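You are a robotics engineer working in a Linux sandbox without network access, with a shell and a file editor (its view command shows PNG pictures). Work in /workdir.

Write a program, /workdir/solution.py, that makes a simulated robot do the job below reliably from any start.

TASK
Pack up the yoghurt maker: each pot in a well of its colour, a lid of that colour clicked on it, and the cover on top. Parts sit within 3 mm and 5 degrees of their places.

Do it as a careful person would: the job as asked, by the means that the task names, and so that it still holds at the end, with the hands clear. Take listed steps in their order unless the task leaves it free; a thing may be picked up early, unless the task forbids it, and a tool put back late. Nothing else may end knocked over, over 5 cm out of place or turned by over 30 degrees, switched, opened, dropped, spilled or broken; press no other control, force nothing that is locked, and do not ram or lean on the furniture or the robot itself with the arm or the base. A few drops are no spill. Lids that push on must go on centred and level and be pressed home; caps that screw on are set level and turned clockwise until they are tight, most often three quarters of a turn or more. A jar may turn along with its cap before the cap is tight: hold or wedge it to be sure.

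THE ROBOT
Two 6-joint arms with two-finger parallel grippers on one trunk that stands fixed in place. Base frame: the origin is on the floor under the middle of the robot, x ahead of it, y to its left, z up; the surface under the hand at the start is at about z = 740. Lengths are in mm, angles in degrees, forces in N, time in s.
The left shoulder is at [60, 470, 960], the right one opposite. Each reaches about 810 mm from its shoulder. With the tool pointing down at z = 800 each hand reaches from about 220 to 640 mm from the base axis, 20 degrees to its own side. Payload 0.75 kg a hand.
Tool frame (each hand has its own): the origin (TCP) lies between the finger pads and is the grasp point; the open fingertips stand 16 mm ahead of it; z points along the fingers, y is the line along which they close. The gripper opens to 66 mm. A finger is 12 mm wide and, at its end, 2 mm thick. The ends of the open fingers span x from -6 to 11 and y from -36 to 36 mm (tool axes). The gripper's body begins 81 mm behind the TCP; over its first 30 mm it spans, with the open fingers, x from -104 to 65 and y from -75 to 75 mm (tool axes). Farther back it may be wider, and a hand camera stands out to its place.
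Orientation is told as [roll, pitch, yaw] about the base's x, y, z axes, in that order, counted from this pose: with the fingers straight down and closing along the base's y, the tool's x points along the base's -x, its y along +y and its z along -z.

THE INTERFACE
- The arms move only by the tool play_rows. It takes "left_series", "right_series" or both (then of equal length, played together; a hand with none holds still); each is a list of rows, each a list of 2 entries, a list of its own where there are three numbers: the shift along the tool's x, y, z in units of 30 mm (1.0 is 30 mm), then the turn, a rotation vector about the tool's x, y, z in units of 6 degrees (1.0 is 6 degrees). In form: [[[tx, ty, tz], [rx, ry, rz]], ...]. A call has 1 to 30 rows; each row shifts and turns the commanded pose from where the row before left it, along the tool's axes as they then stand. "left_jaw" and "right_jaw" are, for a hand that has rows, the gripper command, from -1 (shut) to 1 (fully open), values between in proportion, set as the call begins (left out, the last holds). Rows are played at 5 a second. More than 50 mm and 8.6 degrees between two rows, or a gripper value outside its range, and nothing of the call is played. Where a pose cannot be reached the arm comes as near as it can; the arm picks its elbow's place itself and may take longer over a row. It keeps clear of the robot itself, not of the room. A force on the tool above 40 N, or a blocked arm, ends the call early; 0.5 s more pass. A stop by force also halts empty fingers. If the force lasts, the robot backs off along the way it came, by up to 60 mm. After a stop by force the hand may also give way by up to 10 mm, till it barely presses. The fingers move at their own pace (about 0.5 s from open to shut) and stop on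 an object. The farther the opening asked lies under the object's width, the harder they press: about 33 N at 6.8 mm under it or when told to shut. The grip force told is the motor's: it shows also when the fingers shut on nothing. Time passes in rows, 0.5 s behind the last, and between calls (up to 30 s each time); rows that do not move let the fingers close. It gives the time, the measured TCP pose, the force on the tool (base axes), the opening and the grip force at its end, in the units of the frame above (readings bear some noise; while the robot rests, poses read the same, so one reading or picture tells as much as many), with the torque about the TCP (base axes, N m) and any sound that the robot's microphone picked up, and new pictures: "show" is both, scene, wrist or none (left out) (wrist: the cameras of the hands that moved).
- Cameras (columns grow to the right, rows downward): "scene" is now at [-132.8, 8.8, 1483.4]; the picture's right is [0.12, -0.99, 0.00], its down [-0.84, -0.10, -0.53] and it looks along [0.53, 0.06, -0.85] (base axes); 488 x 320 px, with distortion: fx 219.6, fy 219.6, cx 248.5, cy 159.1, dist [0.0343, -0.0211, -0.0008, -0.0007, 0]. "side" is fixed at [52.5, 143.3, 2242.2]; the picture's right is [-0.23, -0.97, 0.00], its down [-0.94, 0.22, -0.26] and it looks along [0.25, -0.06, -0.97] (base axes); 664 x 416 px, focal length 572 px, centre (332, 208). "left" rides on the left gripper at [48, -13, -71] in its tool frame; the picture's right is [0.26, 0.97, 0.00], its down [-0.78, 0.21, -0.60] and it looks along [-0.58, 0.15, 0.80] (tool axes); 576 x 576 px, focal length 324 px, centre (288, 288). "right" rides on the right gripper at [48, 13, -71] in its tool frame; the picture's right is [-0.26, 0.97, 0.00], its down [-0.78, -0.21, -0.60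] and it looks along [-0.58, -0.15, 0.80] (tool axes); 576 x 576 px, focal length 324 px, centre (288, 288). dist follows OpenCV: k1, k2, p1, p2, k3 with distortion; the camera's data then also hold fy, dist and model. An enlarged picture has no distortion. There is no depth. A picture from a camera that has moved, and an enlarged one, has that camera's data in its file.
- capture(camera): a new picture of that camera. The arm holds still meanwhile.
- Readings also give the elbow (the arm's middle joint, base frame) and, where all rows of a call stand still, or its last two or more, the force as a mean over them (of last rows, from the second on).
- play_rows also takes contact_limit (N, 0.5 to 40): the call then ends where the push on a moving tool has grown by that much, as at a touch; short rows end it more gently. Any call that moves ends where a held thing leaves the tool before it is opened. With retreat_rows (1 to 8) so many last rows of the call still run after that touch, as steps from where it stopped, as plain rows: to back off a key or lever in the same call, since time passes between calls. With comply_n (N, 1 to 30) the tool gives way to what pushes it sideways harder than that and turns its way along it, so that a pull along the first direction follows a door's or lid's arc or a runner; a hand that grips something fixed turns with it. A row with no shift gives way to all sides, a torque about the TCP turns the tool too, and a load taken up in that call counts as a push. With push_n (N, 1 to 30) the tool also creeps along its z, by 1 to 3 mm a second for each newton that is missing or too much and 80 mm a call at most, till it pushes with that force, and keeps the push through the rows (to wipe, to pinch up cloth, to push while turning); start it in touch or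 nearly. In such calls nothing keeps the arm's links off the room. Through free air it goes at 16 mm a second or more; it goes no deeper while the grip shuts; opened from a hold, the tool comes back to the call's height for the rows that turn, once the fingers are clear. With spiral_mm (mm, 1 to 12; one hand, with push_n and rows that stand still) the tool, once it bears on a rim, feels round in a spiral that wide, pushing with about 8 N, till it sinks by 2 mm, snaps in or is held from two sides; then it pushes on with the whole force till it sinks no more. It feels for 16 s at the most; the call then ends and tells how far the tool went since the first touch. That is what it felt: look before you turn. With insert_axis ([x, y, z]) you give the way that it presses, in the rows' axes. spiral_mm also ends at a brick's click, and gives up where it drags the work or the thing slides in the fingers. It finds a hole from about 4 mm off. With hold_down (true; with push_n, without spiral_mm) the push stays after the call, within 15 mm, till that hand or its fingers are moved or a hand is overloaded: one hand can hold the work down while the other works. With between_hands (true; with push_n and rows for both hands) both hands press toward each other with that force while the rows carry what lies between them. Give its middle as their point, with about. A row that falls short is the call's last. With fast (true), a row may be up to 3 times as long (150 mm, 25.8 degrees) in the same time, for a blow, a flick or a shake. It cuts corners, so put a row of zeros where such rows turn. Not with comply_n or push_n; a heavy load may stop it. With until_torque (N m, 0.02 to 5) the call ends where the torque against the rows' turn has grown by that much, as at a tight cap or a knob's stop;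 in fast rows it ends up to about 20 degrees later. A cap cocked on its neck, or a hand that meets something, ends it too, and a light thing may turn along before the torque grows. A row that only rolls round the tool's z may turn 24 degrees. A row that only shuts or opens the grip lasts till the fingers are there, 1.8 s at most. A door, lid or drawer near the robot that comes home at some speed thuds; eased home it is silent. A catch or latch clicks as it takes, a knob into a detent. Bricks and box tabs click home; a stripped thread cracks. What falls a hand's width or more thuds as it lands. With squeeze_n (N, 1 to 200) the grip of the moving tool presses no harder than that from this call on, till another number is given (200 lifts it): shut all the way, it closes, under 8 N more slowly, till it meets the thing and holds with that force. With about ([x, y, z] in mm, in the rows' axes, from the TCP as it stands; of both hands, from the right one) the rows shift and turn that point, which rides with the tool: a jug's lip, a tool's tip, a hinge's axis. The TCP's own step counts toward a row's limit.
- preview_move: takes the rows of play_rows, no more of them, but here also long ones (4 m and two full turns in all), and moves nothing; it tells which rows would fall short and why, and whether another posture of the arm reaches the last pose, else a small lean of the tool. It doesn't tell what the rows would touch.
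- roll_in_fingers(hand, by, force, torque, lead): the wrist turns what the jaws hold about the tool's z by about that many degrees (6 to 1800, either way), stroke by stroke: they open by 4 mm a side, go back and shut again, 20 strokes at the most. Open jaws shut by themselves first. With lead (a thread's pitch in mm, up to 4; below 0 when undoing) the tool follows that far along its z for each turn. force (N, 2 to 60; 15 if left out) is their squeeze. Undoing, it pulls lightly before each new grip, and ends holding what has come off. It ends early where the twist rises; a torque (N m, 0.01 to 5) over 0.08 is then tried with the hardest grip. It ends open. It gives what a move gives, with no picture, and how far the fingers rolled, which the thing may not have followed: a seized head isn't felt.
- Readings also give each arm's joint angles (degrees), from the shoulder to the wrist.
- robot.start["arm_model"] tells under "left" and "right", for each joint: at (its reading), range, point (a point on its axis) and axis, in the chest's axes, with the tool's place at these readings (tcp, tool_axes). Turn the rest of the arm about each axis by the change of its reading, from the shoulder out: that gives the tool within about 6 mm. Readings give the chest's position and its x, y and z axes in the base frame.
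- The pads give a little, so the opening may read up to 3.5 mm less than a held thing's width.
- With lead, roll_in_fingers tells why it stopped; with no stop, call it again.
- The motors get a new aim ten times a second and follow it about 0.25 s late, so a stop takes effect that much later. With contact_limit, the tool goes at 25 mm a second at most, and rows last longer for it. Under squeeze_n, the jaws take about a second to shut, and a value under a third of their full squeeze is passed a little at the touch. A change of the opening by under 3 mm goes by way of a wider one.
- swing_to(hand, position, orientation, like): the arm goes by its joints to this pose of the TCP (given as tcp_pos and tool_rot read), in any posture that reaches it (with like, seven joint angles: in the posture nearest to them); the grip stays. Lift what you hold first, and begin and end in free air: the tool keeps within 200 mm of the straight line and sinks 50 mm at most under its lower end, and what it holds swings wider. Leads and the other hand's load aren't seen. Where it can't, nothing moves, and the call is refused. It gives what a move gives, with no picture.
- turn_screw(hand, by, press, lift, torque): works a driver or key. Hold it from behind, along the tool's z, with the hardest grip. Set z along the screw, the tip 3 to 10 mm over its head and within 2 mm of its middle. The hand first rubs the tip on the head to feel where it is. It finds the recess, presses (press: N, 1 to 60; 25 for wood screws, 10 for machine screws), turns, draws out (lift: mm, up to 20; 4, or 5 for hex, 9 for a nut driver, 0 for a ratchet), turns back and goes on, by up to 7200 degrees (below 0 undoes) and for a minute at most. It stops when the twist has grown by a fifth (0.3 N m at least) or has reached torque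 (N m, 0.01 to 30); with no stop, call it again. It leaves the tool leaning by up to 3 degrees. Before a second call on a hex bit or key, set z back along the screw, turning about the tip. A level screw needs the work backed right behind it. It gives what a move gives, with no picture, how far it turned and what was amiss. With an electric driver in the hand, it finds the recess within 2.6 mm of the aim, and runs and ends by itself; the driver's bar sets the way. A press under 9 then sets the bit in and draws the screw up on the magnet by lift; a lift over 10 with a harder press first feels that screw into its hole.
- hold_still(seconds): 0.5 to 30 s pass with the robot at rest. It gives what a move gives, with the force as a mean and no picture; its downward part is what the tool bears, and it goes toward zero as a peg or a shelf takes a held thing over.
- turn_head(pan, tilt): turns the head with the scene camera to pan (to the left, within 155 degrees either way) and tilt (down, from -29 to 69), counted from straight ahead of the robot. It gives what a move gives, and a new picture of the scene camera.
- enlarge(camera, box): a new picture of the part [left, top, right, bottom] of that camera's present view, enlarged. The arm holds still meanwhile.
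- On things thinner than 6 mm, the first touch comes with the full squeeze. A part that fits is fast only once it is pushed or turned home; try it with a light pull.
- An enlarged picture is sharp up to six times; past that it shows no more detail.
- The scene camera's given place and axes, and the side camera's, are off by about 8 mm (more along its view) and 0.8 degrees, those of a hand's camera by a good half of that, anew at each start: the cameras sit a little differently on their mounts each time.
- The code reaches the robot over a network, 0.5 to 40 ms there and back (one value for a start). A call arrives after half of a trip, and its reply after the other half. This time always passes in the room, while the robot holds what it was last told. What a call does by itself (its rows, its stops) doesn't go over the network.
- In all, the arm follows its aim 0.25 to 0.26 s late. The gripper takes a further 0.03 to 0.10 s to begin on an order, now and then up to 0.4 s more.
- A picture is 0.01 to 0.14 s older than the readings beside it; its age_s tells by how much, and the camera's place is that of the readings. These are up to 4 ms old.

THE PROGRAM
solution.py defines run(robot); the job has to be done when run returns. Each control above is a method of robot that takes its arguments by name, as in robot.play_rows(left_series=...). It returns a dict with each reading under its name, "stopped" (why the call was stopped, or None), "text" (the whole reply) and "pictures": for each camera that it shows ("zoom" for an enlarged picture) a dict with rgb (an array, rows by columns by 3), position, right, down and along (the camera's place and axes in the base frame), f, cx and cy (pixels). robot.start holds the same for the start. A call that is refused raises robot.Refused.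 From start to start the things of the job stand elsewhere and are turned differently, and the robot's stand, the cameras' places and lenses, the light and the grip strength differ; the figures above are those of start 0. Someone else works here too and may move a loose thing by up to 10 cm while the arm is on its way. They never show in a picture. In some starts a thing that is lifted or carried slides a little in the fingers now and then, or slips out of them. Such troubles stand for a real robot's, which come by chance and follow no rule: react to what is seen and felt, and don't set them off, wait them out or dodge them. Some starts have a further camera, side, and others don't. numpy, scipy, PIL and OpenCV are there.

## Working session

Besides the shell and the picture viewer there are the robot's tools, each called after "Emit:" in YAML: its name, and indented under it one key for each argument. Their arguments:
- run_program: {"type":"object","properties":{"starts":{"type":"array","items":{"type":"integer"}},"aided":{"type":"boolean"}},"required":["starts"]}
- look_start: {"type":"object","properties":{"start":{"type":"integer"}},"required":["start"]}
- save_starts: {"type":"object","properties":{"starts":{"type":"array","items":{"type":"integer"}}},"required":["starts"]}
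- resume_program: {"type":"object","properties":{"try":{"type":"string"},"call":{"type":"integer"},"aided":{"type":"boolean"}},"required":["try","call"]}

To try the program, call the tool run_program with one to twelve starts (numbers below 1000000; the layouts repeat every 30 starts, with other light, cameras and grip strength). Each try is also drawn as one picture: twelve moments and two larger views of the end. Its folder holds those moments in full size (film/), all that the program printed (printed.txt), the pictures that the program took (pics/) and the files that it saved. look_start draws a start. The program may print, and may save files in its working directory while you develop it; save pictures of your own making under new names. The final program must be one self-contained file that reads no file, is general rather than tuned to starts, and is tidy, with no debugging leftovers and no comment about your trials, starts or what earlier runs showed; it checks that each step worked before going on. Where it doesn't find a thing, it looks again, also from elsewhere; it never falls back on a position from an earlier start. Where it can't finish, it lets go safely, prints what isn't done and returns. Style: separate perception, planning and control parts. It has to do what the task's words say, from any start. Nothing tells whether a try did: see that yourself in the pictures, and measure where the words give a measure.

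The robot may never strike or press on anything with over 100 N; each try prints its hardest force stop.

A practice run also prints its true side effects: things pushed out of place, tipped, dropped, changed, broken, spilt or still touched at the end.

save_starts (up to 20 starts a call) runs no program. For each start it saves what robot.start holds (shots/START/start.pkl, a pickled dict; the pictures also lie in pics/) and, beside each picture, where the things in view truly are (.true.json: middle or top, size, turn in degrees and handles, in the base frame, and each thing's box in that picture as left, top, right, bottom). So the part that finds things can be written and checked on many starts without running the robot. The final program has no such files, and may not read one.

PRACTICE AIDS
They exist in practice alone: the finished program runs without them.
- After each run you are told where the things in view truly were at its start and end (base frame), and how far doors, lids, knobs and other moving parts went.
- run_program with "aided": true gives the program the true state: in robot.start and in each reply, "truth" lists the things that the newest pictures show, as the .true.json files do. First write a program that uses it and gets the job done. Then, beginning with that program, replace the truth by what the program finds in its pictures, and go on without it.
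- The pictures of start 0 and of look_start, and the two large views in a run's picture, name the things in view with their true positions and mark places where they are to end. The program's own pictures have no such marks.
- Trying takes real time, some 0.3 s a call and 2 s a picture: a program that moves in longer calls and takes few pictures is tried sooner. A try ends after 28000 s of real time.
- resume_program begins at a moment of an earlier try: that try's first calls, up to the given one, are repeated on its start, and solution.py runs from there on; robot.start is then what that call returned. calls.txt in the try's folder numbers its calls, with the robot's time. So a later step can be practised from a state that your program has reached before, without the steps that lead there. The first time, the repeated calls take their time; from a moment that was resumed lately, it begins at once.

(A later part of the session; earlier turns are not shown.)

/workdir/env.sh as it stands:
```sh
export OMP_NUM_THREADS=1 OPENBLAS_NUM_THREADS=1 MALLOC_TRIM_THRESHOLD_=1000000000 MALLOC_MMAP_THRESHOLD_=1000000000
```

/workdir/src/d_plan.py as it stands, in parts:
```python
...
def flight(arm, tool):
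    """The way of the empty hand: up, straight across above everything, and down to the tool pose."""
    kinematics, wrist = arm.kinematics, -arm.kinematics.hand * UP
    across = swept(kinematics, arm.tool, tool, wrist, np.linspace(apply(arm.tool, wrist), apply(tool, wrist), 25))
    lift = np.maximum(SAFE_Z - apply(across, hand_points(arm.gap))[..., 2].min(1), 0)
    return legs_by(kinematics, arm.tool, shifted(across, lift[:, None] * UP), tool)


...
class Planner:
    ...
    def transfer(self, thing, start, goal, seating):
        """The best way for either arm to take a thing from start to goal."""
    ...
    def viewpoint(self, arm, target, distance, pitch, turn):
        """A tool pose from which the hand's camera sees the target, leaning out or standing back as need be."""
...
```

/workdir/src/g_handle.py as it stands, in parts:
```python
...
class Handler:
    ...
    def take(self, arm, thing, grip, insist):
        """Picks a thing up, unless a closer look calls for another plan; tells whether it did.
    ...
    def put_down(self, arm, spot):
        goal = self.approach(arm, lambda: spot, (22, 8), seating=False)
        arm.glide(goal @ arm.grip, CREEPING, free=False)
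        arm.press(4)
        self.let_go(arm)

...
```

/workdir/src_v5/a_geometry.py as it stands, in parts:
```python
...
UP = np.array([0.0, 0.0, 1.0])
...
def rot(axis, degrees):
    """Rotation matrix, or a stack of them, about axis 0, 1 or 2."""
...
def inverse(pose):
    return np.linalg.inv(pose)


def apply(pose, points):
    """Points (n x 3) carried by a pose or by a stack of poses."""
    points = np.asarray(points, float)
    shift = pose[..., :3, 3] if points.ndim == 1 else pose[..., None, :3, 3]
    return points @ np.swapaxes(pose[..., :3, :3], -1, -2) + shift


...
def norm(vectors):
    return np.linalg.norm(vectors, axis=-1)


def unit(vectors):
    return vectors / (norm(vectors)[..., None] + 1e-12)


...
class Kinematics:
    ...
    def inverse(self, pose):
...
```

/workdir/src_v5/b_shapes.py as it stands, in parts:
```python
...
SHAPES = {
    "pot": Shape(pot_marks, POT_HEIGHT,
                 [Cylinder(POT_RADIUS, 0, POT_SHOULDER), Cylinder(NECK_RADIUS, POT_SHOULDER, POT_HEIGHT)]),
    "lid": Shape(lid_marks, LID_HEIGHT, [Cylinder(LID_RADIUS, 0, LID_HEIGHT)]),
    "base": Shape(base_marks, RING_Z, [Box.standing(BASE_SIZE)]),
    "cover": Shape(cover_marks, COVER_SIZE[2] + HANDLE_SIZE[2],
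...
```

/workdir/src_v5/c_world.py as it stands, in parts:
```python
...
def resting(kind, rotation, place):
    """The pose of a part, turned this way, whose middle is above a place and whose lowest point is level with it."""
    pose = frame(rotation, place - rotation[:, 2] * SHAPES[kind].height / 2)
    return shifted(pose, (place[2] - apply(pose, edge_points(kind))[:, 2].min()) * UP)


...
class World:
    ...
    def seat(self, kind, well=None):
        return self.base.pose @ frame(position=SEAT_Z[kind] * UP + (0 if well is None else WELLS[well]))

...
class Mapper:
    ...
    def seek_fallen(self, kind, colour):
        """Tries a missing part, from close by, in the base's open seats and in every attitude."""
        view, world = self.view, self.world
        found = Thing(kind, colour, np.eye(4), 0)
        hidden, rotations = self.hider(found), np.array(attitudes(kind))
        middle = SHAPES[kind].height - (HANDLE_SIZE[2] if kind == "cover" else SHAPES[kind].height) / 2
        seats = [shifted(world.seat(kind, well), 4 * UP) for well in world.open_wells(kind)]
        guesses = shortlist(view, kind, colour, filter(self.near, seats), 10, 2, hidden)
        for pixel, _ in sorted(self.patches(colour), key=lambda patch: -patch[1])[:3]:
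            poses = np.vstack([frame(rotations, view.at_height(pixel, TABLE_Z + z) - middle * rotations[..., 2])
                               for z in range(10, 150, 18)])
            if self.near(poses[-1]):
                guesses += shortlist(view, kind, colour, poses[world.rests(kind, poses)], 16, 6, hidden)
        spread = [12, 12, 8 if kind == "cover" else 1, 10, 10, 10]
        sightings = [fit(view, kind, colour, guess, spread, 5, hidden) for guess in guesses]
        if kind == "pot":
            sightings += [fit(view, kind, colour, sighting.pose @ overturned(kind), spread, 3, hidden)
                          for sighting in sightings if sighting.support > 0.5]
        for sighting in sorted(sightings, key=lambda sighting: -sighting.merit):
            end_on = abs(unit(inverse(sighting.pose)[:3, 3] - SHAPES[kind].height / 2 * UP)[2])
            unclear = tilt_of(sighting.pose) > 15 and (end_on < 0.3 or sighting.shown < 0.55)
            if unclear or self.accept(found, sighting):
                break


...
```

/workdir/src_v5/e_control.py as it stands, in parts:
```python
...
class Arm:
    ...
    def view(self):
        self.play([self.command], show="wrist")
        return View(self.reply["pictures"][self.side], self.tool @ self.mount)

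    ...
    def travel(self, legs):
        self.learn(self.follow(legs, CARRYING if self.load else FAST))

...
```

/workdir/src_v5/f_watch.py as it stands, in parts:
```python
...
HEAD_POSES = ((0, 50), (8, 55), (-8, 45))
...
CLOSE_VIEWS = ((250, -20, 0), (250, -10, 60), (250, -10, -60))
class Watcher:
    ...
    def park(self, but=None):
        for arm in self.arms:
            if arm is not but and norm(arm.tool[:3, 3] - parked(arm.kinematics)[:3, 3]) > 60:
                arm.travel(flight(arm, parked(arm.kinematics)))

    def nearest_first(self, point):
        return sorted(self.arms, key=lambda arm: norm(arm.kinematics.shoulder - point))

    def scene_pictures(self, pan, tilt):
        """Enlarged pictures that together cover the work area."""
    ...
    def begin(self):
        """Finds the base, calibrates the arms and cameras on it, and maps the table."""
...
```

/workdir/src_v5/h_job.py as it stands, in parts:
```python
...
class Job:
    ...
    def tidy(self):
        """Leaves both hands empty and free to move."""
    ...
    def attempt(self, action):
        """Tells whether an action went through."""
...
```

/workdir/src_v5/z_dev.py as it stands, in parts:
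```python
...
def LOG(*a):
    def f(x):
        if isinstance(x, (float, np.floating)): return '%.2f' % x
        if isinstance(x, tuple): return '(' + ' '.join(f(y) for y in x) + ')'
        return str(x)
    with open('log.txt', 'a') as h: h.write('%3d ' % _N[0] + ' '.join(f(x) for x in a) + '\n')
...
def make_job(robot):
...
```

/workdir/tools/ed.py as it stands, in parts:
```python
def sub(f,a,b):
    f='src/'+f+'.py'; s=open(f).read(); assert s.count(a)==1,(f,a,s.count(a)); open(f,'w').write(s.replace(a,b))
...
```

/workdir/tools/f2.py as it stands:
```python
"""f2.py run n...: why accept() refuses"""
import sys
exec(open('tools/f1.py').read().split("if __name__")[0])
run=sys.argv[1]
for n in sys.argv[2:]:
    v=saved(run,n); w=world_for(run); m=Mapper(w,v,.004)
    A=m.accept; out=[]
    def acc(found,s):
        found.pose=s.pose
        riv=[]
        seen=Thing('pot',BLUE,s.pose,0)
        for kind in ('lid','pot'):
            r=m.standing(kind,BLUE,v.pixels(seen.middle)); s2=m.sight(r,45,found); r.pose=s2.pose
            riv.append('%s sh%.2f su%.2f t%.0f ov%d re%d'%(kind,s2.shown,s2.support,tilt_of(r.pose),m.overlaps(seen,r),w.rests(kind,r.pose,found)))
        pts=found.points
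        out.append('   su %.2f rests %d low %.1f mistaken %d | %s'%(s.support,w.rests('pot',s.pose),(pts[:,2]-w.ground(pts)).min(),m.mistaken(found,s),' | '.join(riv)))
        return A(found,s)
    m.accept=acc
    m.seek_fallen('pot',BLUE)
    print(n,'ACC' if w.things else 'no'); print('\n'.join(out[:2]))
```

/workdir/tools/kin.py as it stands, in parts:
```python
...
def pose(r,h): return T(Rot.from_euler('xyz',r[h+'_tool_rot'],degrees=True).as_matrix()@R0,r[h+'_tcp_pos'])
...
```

```bash
cd /workdir && . ./env.sh && cat tools/ed.py && python - <<'EOF'
exec(open('tools/ed.py').read())
sub('c_world',"end_on = abs(unit(inverse(sighting.pose)[:3, 3] - SHAPES[kind].height / 2 * UP)[2])","end_on = abs(unit(apply(inverse(sighting.pose), view.eye) - SHAPES[kind].height / 2 * UP)[2])")
EOF
cat tools/load.py; grep -n "inverse(sighting.pose)\|inverse(.*pose)\[:3, 3\]" src/*.py; python tools/f2.py 041_start184 257 268 270 273 275 277 280; cat sc1.py sc2.py sc3.py full.py; cat src/z_dev.py; cat build.py
```

```text
def sub(f,a,b):
    f='src/'+f+'.py'; s=open(f).read(); assert s.count(a)==1,(f,a,s.count(a)); open(f,'w').write(s.replace(a,b))
def between(f,a,z,b):
    f='src/'+f+'.py'; s=open(f).read(); assert s.count(a)==1,(f,a,s.count(a)); i=s.index(a); k=s.index(z,i+1) if z else len(s); open(f,'w').write(s[:i]+b+s[k:])
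import pickle,glob,sys,time,json
for f in sorted(glob.glob('src/[a-h]_*.py')): exec(compile(open(f).read(),f,'exec'))
np.set_printoptions(precision=2,suppress=True,linewidth=200)
sys.path[:0]=['tools','.']
from reach import things as truth
def show(view): return np.ascontiguousarray(np.clip(view.image[...,::-1]*200,0,255).astype(np.uint8))
def draw(im,view,kind,colour,pose,c=(0,255,0),k=1):
    M=inverse(view.pose)@pose; m=SHAPES[kind].marks(inverse(M)[:3,3],colour)
    for p in view.project(apply(M,m.point)): cv2.circle(im,tuple(np.clip(np.round(((p+.5)*k-.5)*8),-9e4,9e4).astype(int)),4,c,-1,cv2.LINE_AA,3)
from build import records
def pic_of(e):
    c,p=list(e['pictures'].items())[0]; return {**p,'rgb':cv2.imdecode(p['rgb'],1)[...,::-1].copy()}
def last_run(g=''): return g if glob.glob('runs/'+g) and g else sorted(glob.glob(f'runs/*{g}*'))[-1][5:]
def state(e): return pickle.loads(e['state'])
def LOG(*a):
    if __import__('os').environ.get('V'): print(*[np.round(x,2) if isinstance(x,(float,tuple)) else x for x in a])
src/c_percep.py:160:    marks = SHAPES[kind].marks(inverse(pose)[:3, 3], colour)
src/c_world.py:211:        offset = (inverse(self.seat(thing.kind, well)) @ thing.pose)[:3, 3]
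src/c_world.py:493:            end_on = abs(unit(apply(inverse(sighting.pose), view.eye) - SHAPES[kind].height / 2 * UP)[2])
src/f_watch.py:106:                arm.grip = inverse(sighting.pose) @ arm.tool
257 ACC
   su 0.95 rests 1 low -8.6 mistaken 0 | lid sh1.00 su0.58 t7 ov1 re1 | pot sh0.90 su0.03 t24 ov0 re1
268 no

270 ACC
   su 0.96 rests 1 low -10.3 mistaken 0 | lid sh1.00 su0.44 t8 ov1 re1 | pot sh1.00 su0.15 t5 ov1 re1
273 no
   su 0.85 rests 0 low -12.1 mistaken 0 | lid sh1.00 su0.35 t0 ov1 re1 | pot sh1.00 su0.17 t4 ov1 re1
   su 0.69 rests 1 low 3.1 mistaken 1 | lid sh1.00 su0.92 t3 ov1 re1 | pot sh0.95 su0.12 t3 ov1 re1
275 no

277 ACC
   su 0.85 rests 1 low -9.2 mistaken 0 | lid sh1.00 su0.43 t0 ov1 re1 | pot sh1.00 su0.08 t5 ov1 re1
280 ACC
   su 0.93 rests 1 low -9.7 mistaken 0 | lid sh1.00 su0.39 t8 ov1 re1 | pot sh1.00 su0.18 t6 ov1 re1
def reorient(j,t,rotation):
    """stages a test: puts a thing down in another attitude"""
    w,P,H=j.world,j.planner,j.handler
    for _ in range(4):
        spots=[s[:3,3] for s in islice(P.spots(t,w.seat(t.kind,1)),6)]
        goals=[resting(t.kind,rot(2,yaw)@rotation,s) for s in spots for yaw in range(0,360 if rotation[2,2]>-.9 else 1,45)]
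        def cost(g):
            m=P.transfer(t,t.pose,g,False)._replace(spot=g)
            if m.cost<IMPOSSIBLE and abs(rotation[2,2])<.5 and t.kind=='lid': m=m._replace(cost=m.cost+P.transfer(t,g,resting(t.kind,rot(1,180),g[:3,3]*[1,1,0]+w.ground(g[:3,3])*UP),False).cost)
            return m
        m=cheapest(cost(g) for g in goals); LOG('STAGE',str(t),m.cost,m.spot is not None and m.spot[:3,3])
        if m.cost>=IMPOSSIBLE: return False
        if H.take(m.arm,t,m.grip,False): H.put_down(m.arm,m.spot); LOG('STAGED',t.middle,tilt_of(t.pose)); return True
def views(j,t):
    for v in CLOSE_VIEWS+((170,0,0),(170,-30,0),(200,20,0)): j.watcher.look_at(t.middle,*v,t)
def run(robot):
    j=make_job(robot); w=j.world
    try:
        for c in range(3):
            l=min((t for t in w.things if t.kind=='lid' and t.colour==c),key=lambda t:norm(t.middle-[450,100,740]))
            j.attempt(lambda:reorient(j,l,rot(1,90))); j.tidy()
            j.attempt(lambda:reorient(j,l,rot(1,180))); j.tidy(); views(j,l)
    except Exception: LOG(_tb.format_exc()); print('CRASH')
def run(robot):
    j=make_job(robot)
    for t in j.world.things:
        if t.kind=='lid' and tilt_of(t.pose)>90: t.pose=t.pose@overturned('lid')
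    try: j.work()
    except Exception: LOG(_tb.format_exc()); print('CRASH')

def run(robot):
    j=make_job(robot); w=j.world; H=j.handler; arm=[a for a in j.arms if a.load][0]
    try:
        for k in range(7):
            LOG('TRIAL',k,H.seat_cover(arm,None))
        H.let_go(arm)
    except Exception: LOG(_tb.format_exc()); print('CRASH')
def run(robot):
    global MOST_SETBACKS_IN_A_ROW
    MOST_SETBACKS_IN_A_ROW = 4
    j=make_job(robot)
    try: j.work()
    except Exception: LOG(_tb.format_exc()); print('CRASH')
from itertools import islice
import pickle as _pk, time as _time, base64 as _b64, traceback as _tb
np.set_printoptions(precision=2, suppress=True, linewidth=220)
_N = [0]; _LOGF = []; _REC = []
def CALLS(): return _N[0]
def LOG(*a):
    def f(x):
        if isinstance(x, (float, np.floating)): return '%.2f' % x
        if isinstance(x, tuple): return '(' + ' '.join(f(y) for y in x) + ')'
        return str(x)
    with open('log.txt', 'a') as h: h.write('%3d ' % _N[0] + ' '.join(f(x) for x in a) + '\n')
class _Spy:
    def __init__(s, r): s._r = r; s.start = r.start; s.Refused = r.Refused
    def __getattr__(s, k):
        fn = getattr(s._r, k)
        def call(**kw):
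            _N[0] += 1; r = fn(**kw)
            e = {a: b for a, b in r.items() if a != 'pictures'}; e['n'] = _N[0]; e['call'] = k; e['kw'] = kw; e['pictures'] = {}
            for c, p in r.get('pictures', {}).items():
                e['pictures'][c] = {**p, 'rgb': cv2.imencode('.jpg', p['rgb'][..., ::-1], [cv2.IMWRITE_JPEG_QUALITY, 97, cv2.IMWRITE_JPEG_SAMPLING_FACTOR, cv2.IMWRITE_JPEG_SAMPLING_FACTOR_444])[1]}
            if _JOB: e['state'] = dump(_JOB[0])
            with open('rec.pkl', 'ab') as h: _pk.dump(e, h)
            return r
        return call
_JOB = []
def dump(j):
    w = j.world
    return _pk.dumps(dict(base=w.base and vars(w.base), things=[vars(t) for t in w.things], boards=[(p, tuple(b)) for p, b in w.boards], table=w.table, scene=j.watcher.scene_mount,
        arms=[dict(command=a.command, way=a.way, offsets=a.offsets, mount=a.mount, grip=a.grip, load=None if a.load is None else w.things.index(a.load), reading=a.reading, gap=a.gap) for a in j.arms]))
def restore(j, d):
    d = _pk.loads(d); w = j.world; T = lambda t: Thing(**{k: v for k, v in t.items() if k in Thing.__dataclass_fields__}); w.base = d['base'] and T(d['base']); w.things = [T(t) for t in d['things']]; w.boards = [(p, Box(*b)) for p, b in d['boards']]; w.table = d['table']; j.watcher.scene_mount = d['scene']
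    for a, e in zip(j.arms, d['arms']):
        vars(a).update(e); a.load = None if e['load'] is None else w.things[e['load']]
def make_job(robot):
    robot = _Spy(robot)
    if RESUME:
        n, start, state = _pk.loads(_b64.b64decode(RESUME)); _N[0] = n; robot.start = start
        start.setdefault('text', '')
        for p in start['pictures'].values(): p['rgb'] = np.zeros((2, 2, 3))
    j = Job(robot); _JOB.append(j)
    if RESUME: restore(j, state)
    return j
"""build.py [exp file] [try call]: dev build; build.py final: the program alone"""
import sys,glob,re,pickle,base64
src=''.join(open(f).read() for f in sorted(glob.glob('src/[a-h]_*.py')))
def records(run):
    with open(f'runs/{run}/rec.pkl','rb') as h:
        while True:
            try: yield pickle.load(h)
            except EOFError: return
if __name__=='__main__':
    a=sys.argv[1:]; res=''
    if a==['final']:
        out=''.join(l for l in src.splitlines(True) if 'LOG' not in l)+open('src/i_run.txt').read()
        compile(out,'solution.py','exec'); assert not re.search(r'_time|_tb|CALLS',out); open('solution.py','w').write(out); print(len(out.splitlines()),'lines'); sys.exit()
    if len(a)>1:
        n=int(a[2]); st=pickle.load(open(f"shots/{int(a[1].split('start')[1].split('_')[0])%30}/start.pkl",'rb'))
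        for p in st['pictures'].values(): p['rgb']=None
        state=[e for e in records(a[1]) if e['n']==n+1][0]['state']; res=base64.b64encode(pickle.dumps((n,st,state))).decode()
    open('solution.py','w').write(src+open('src/z_dev.py').read()+f'RESUME={res!r}\n'+open(a[0]).read())
    compile(open('solution.py').read(),'solution.py','exec')
```

```bash
cd /workdir; cat src/e_control.py
```

```text
# ======================================================================================
# Control
# ======================================================================================

STIFFNESS = np.array([43.0, 265, 227, 78, 37, 10.4])  # N m per radian
LEAST_STEP = 0.02  # degrees
BLOCKING_FORCE, MOST_MISS = 12.0, 16.0  # more than the joints' friction can account for
# What a fine move may miss by, as a twist in the base's axes.
LEEWAY, COVER_LEEWAY = np.array([1.2, 1.2, 2.5, 0.4, 0.4, 1.5]), np.array([0.4, 0.4, 0.2, 0.4, 0.4, 1])
ROW_SHIFT, ROW_TURN, MOST_ROWS = 30.0, 6.0, 30
FAST, CARRYING, SLOW, CREEPING = 36.0, 26.0, 12.0, 3.0  # mm per row


class Setback(Exception):
    """A step did not work; the job takes stock and tries again."""


def lead(kinematics, joints, way):
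    """How far each joint's command must lead it against sag and friction, rising (way 1) or falling (-1)."""
    span = norm(kinematics.forward(joints)[:2, 3] - kinematics.shoulder[:2])
    sag = np.array([0, 0.16 - span / 390, -0.55, 0, 0, 0])
    return sag + way * np.array([0.28, 0.1 + span / 1000, 0.38, 0.05, 0.03, 0.22])


def paced(kinematics, path, speed):
    """Samples a joint path row by row, easing in and out."""
    poses = kinematics.forward(path)
    angles = Rotation.from_matrix(np.swapaxes(poses[:-1, :3, :3], 1, 2) @ poses[1:, :3, :3]).magnitude()
    effort = np.max([norm(np.diff(poses[:, :3, 3], axis=0)) / speed, np.degrees(angles) / 6.5,
                     abs(np.diff(path, axis=0)).max(1) / 9], axis=0)
    done = np.r_[0, np.cumsum(effort + 1e-6)]
    count = int(np.ceil(done[-1] + 1.6)) if done[-1] > 0.5 else 1
    pace = np.minimum(1, 0.4 * (1 + np.minimum(np.arange(count), np.arange(count)[::-1])))
    return resampled(path, done, np.cumsum(pace) / pace.sum() * done[-1])


class Arm:
    """One arm: its calibration, its latest readings, and moves that make up for its soft joints."""

    def __init__(self, robot, side):
        self.robot, self.side = robot, side
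        self.kinematics = Kinematics(robot.start, side)
        self.heard_snap = False
        self._read(robot.start)
        self.way = np.zeros(6)
        self.command = self.holding_command
        self.offsets = np.zeros(6)
        picture = robot.start["pictures"][side]
        self.first_view = View(picture, told_pose(picture))
        self.mount = self.told_mount = inverse(self.tool) @ self.first_view.pose
        self.load, self.grip, self.load_seen = None, None, False

    def _read(self, reply):
        turn = Rotation.from_euler("xyz", reply[self.side + "_tool_rot"], degrees=True).as_matrix()
        self.reading = self.kinematics.inverse(frame(turn @ FINGERS_DOWN, reply[self.side + "_tcp_pos"]))
        self.reply, self.gap = reply, reply[self.side + "_finger_gap"]
        self.heard_snap |= "snap" in reply["text"]

    @property
    def joints(self):
        return self.reading + self.offsets

    @property
    def holding_command(self):
        """The command that would have brought the joints to rest where they are."""
        return self.reading + lead(self.kinematics, self.reading, self.way)

    @property
    def tool(self):
        return self.kinematics.forward(self.joints)

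    @property
    def solids(self):
        """What the hand itself puts in its camera's way."""
        return [(self.tool, box) for box in finger_boxes(self.gap)]

    @property
    def point(self):
        """The point of the tool frame that counts in fine moves: the load's foot, or the fingertips."""
        return inverse(self.grip)[:3, 3] if self.load else GRIP_POINT

    @property
    def leeway(self):
        return COVER_LEEWAY if self.load and self.load.kind == "cover" else LEEWAY

    def holds(self, thing):
        """Whether the fingers have closed across a thing's full width, or round a pot's neck."""
        return -(9 if thing.kind == "pot" else 3.8) < self.gap - WIDTH[thing.kind] < 2.5

    def miss(self, tool):
        return apply(self.tool, self.point) - apply(tool, self.point)

    def view(self):
        self.play([self.command], show="wrist")
        return View(self.reply["pictures"][self.side], self.tool @ self.mount)

    def enlarged_view(self, box):
        picture = self.robot.enlarge(camera=self.side, box=[int(edge) for edge in box])["pictures"]["zoom"]
        return View(picture, self.tool @ self.mount)

    def play(self, commands, **options):
        """Sends joint commands as rows of tool motion."""
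        for first in range(0, len(commands), MOST_ROWS):
            batch = commands[first:first + MOST_ROWS]
            poses = self.kinematics.forward([self.command, *batch])
            steps = [pose_to_twist(step) for step in inverse(poses[:-1]) @ poses[1:]]
            rows = [[(step[3:] / ROW_SHIFT).tolist(), (step[:3] / ROW_TURN).tolist()] for step in steps]
            try:
                self._read(self.robot.play_rows(**{self.side + "_series": rows}, **options))
            except self.robot.Refused as refusal:
                raise Setback(f"the {self.side} arm refused a move: {refusal}") from refusal
            self.command = np.array(batch[-1])
            if self.reply["stopped"]:
                self.command, self.way = self.reading.copy(), np.zeros(6)
                raise Setback(f"the {self.side} arm was stopped: {self.reply['stopped']}")
            if "out of reach" in self.reply["text"]:
                self.command = self.holding_command
                raise Setback(f"the {self.side} arm fell short of a pose")

    def follow(self, legs, speed):
        """Leads the joints along the legs of a path; gives which of them were moved."""
        at, command, commands = self.reading, self.command, []
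        legs = [leg for leg in legs if np.ptp(leg, axis=0).max() > 0.1] or legs[-1:]
        goals = np.vstack([paced(self.kinematics, leg, speed) for leg in legs]) - self.offsets
        for goal in np.clip(goals, *self.kinematics.limits.T):
            moves = abs(goal - at) > LEAST_STEP
            self.way = np.where(moves, np.sign(goal - at), self.way)
            at = np.where(moves, goal, at)
            command = np.where(moves, goal + lead(self.kinematics, goal, self.way), command)
            commands.append(command)
        moved = command != self.command
        lead_in = np.linspace(self.command, commands[0], 2 + int(abs(commands[0] - self.command).max() / 3))[1:-1]
        self.play([*lead_in, *commands, command])
        return moved

    def learn(self, gain):
        """In free air, where the joints came to rest tells what the robot's command truly is."""
        self.command = self.command + gain * (self.holding_command - self.command)

    def travel(self, legs):
        self.learn(self.follow(legs, CARRYING if self.load else FAST))

    def slopes(self, joints):
        """The twist of the hand's point, in the base's axes, for a degree of each joint."""
        tool, nearby = self.kinematics.forward(joints), self.kinematics.forward(joints + 0.01 * np.eye(6))
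        return 100 * np.c_[Rotation.from_matrix(nearby[:, :3, :3] @ tool[:3, :3].T).as_rotvec(degrees=True),
                           apply(nearby, self.point) - apply(tool, self.point)]

    def bend_for(self, force):
        """How far the commands must lead the joints for the hand's point to press down with this force."""
        return np.degrees(np.degrees(-force * self.slopes(self.joints)[:, 5] / 1000) / STIFFNESS)

    def easiest(self, tool):
        """Joints near enough to a pose that leave the sticky ones alone, or at least do not turn them back."""
        goal = self.kinematics.inverse(tool)
        slopes = self.slopes(goal) / self.leeway
        for sticky, onward in (([0, 1, 2], 1e-3), ([0, 1, 2], np.inf), ([1, 2], np.inf), ([1], np.inf)):
            bounds = np.full((2, 6), np.inf) * [[-1], [1]]
            bounds[:, sticky] = [sign * np.where(self.way[sticky] == sign, onward, 1e-3) for sign in (-1, 1)]
            best = lsq_linear(slopes.T, (goal - self.joints) @ slopes, bounds, method="bvls")
            if norm(best.fun) < 1:
                return self.joints + best.x
        return goal

    def glide(self, tool, speed=SLOW, free=True):
        """Goes to a pose close by; gives how far the hand stayed from it."""
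        goal = self.easiest(tool)
        if abs(goal - self.joints).max() > 75:
            raise Setback(f"the {self.side} wrist would have to swing round")
        moved = self.follow([np.linspace(self.joints, goal, 8)], speed)
        if free and self.reply[self.side + "_wrist_force"][2] > BLOCKING_FORCE:
            raise Setback(f"the {self.side} hand has come down on something")
        if free and norm(self.miss(tool)) < MOST_MISS:
            self.learn(0.6 * moved)
        return self.miss(tool)

    def settle(self, tool, slack=2.0):
        """Corrects till the hand is within so many leeways of a pose."""
        for attempt in range(8):
            turn = Rotation.from_matrix(self.tool[:3, :3] @ tool[:3, :3].T).as_rotvec(degrees=True)
            if norm(np.r_[turn, self.miss(tool)] / self.leeway) < slack * (1 + attempt / 6):
                return
            if norm(self.glide(tool)) > MOST_MISS:
                break
        if norm(self.miss(tool) * [1, 1, 0.6]) > 4:
            raise Setback(f"the {self.side} hand is held up")

    def press(self, force):
        """Bears down with a force and lets off again; gives the height that the hand's point came down to."""
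        rest, bend = self.command, self.bend_for(force)
        steps = 2 + int(force / 4)
        self.play([rest + bend * min(step / steps, 1) for step in range(1, steps + 3)])
        height = apply(self.tool, self.point)[2]
        self.play([rest + bend / 2, rest])
        return height

    def unflip(self):
        """Brings a wrist that has flipped over back to its usual posture, well above the table."""
        if self.reply[self.side + "_joint angles"][5] < 0:
            goal = parked(self.kinematics)
            joints = self.kinematics.inverse(goal)
            self._read(self.robot.swing_to(
                hand=self.side, position=goal[:3, 3].tolist(), like=np.insert(joints, 2, 0).tolist(),
                orientation=Rotation.from_matrix(goal[:3, :3] @ FINGERS_DOWN).as_euler("xyz", degrees=True).tolist()))
            self.command, self.way = joints, np.zeros(6)

    def set_jaw(self, gap):
        self.play([self.command] * 4, **{self.side + "_jaw": float(np.clip(2 * gap / OPEN_GAP - 1, -1, 1))})
```

```bash
cd /workdir && cat runs/041_start187/printed.txt | head; cat tools/p.py; ls runs/041_start187/film; ls runs/041_start187/pics | sed -n '1,700p' | grep png | awk -F_ '{printf "%s%s ", $1, substr($2,1,1)}' | cut -c 700-2200
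```

```text
Setback: the left arm was stopped: stopped in row 15 (left hand): the held thing left the tool; the commanded pose is now the measured one.
Setback: no pot is in sight and in reach.
Setback: no pot is in sight and in reach.
Setback: no pot is in sight and in reach.
Setback: no pot is in sight and in reach.
Setback: no pot is in sight and in reach.
Setback: no pot is in sight and in reach.
Setback: no pot is in sight and in reach.
Setback: no pot is in sight and in reach.
Not done: blue pot, yellow lid, red lid, blue lid, blue lid, yellow lid, red lid, cover.
"""p.py run n n ...: montage of saved pictures"""
import sys,glob,cv2,numpy as np
ims=[]
for n in sys.argv[2:]:
    f=glob.glob(f'runs/{sys.argv[1]}/pics/{int(n):03d}_*.png')[0]; im=cv2.resize(cv2.imread(f),(400,400)); cv2.putText(im,f.split('/')[-1],(5,20),0,.6,(255,255,0),2); ims.append(im)
while len(ims)%4: ims.append(ims[0]*0)
cv2.imwrite('views/a.png',np.vstack([np.hstack(ims[i:i+4]) for i in range(0,len(ims),4)]))
00_0s.png
01_41s.png
02_138s.png
03_236s.png
04_379s.png
05_646s.png
06_998s.png
07_1200s.png
08_1490s.png
09_1781s.png
10_2233s.png
11_2599s.png
 410r 412r 414r 417l 420l 422l 425r 427r 430l 432l 434l 437r 439r 442r 445l 447l 449l 453l 455l 457s 458z 459z 460z 461z 462z 463z 465r 467r 469r 471r 473r 476r 478r 480r 482r 485l 487l 489l 492r 495r 498l 500l 502l 505r 507r 509r 512l 514l 516l 521l 523l 525s 526z 527z 528z 529z 530z 531z 533r 535r 537r 539r 541r 543r 546r 548r 550r 553l 555l 557l 560r 562r 565l 568l 570l 573r 575r 577r 580l 582l 584l 588l 590l 592s 593z 594z 595z 596z 597z 598z 600r 602r 604r 606r 608r 610r 612r 614r 616r 620l 622l 624l 627r 629r 632l 634l 636l 639r 641r 643r 646l 649l 651l 655l 657l 659s 660z 661z 662z 663z 664z 665z 667r 669r 671r 673r 675r 677r 679r 681r 683r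 687l 689l 691l 694r 696r 699l 701l 703l 706r 708r 710r 713l 715l 717l 721l 724l 726s 727z 728z 729z 730z 731z 732z 734r 736r 738r 740r 742r 744r 746r 748r 750r 753l 756l 758l 761r 763r 766l 768l 770l 773r 775r 777r 780l 782l 784l 
```

```bash
cd /workdir && ls runs/041_start187/pics | grep png | awk -F_ '$1>=160 && $1<=345 {printf "%s%s ", $1, substr($2,1,1)}'; echo; python - <<'EOF'
import glob,cv2,numpy as np
fs=[f for f in sorted(glob.glob('runs/041_start187/pics/*.png')) if 164<=int(f.split('/')[-1][:3])<=345 and 'zoom' not in f]
print(len(fs))
ims=[]
for f in fs[:48]:
    im=cv2.resize(cv2.imread(f),(240,240)); cv2.putText(im,f.split('/')[-1][:5],(5,18),0,.6,(0,0,0),4); cv2.putText(im,f.split('/')[-1][:5],(5,18),0,.6,(255,255,0),2); ims.append(im)
while len(ims)%8: ims.append(ims[0]*0)
cv2.imwrite('views/a.png',np.vstack([np.hstack(ims[i:i+8]) for i in range(0,len(ims),8)]))
EOF
```

```text
160l 171l 174l 177s 178z 179z 180z 181z 182z 183z 185r 188r 190r 193r 195r 198r 200r 202r 205r 208l 211l 213l 217r 219r 222l 225l 227l 230r 232r 234r 238l 240l 242l 245r 248r 255r 257r 266r 269r 272r 276r 287r 291l 294l 298l 300l 311l 315l 317l 319s 320z 321z 322z 323z 324z 325z 327r 329r 332r 334r 336r 338r 341r 343r 345r 
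52
```

View /workdir/views/a.png

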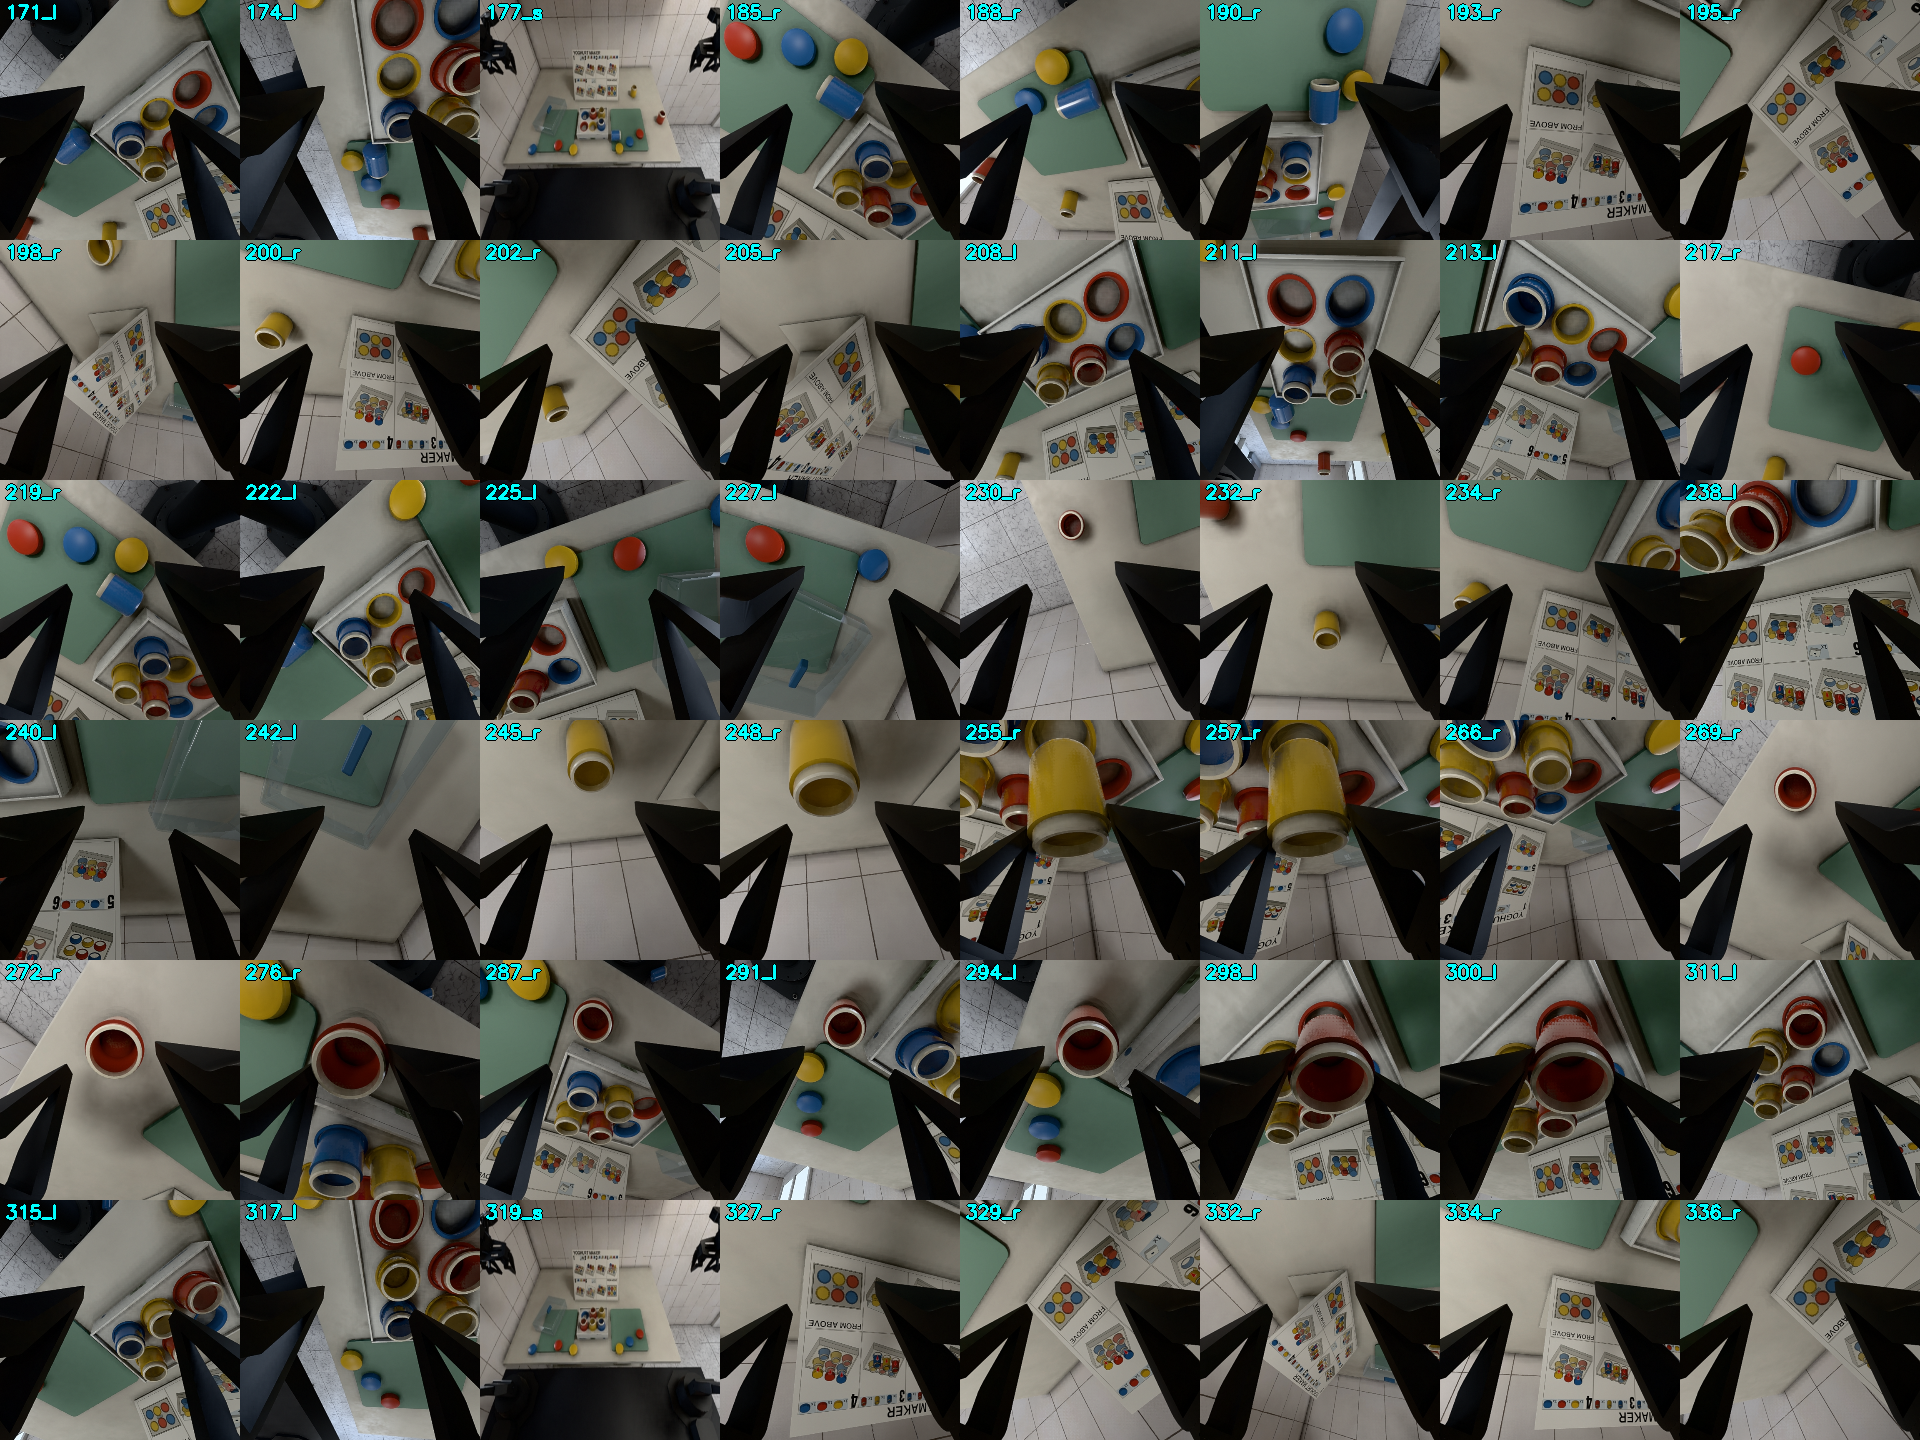

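```bash
cd /workdir && . ./env.sh && cat > sc4.py <<'EOF'
def lay(j,t,rng):
    w,P,H=j.world,j.planner,j.handler
    for _ in range(4):
        spots=[s[:3,3] for s in islice(P.spots(t,w.seat(t.kind,1)),12)]
        goals=[resting(t.kind,rot(2,yaw)@rot(1,90),s) for s in spots for yaw in range(0,360,30)]
        for k in rng.permutation(len(goals))[:40]:
            m=P.transfer(t,t.pose,goals[k],False)._replace(spot=goals[k])
            if m.cost<9: break
        else: return False
        if H.take(m.arm,t,m.grip,False): H.put_down(m.arm,m.spot); LOG('STAGED',str(t),t.middle,t.pose[:3,2],t.lost); return True
def run(robot):
    j=make_job(robot); w=j.world; rng=np.random.default_rng(int(robot.start['left_tcp_pos'][0]*10))
    try:
        j.watcher.begin(); laid=[]
        for c in range(3):
            t=min((t for t in w.things if t.kind=='pot' and t.colour==c),key=lambda t:norm(t.middle-[450,100,740]))
            j.attempt(lambda:lay(j,t,rng)); j.tidy(); laid.append(t)
        for t in laid:
            for v in CLOSE_VIEWS+((250,10,0),(220,30,30),(200,-35,-30)):
                for arm in j.watcher.nearest_first(t.middle):
                    tool=j.planner.viewpoint(arm,t.middle+rng.normal(size=3)*[40,40,0],*v)
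                    if tool is not None:
                        j.watcher.park(but=arm); arm.travel(flight(arm,tool)); arm.view(); LOG('VIEW',str(t)); break
        j.watcher.scene_pictures(*HEAD_POSES[0]); LOG('DONE')
    except Exception: LOG(_tb.format_exc()); print('CRASH')
EOF
python build.py sc4.py
```

```text
(no output)
```

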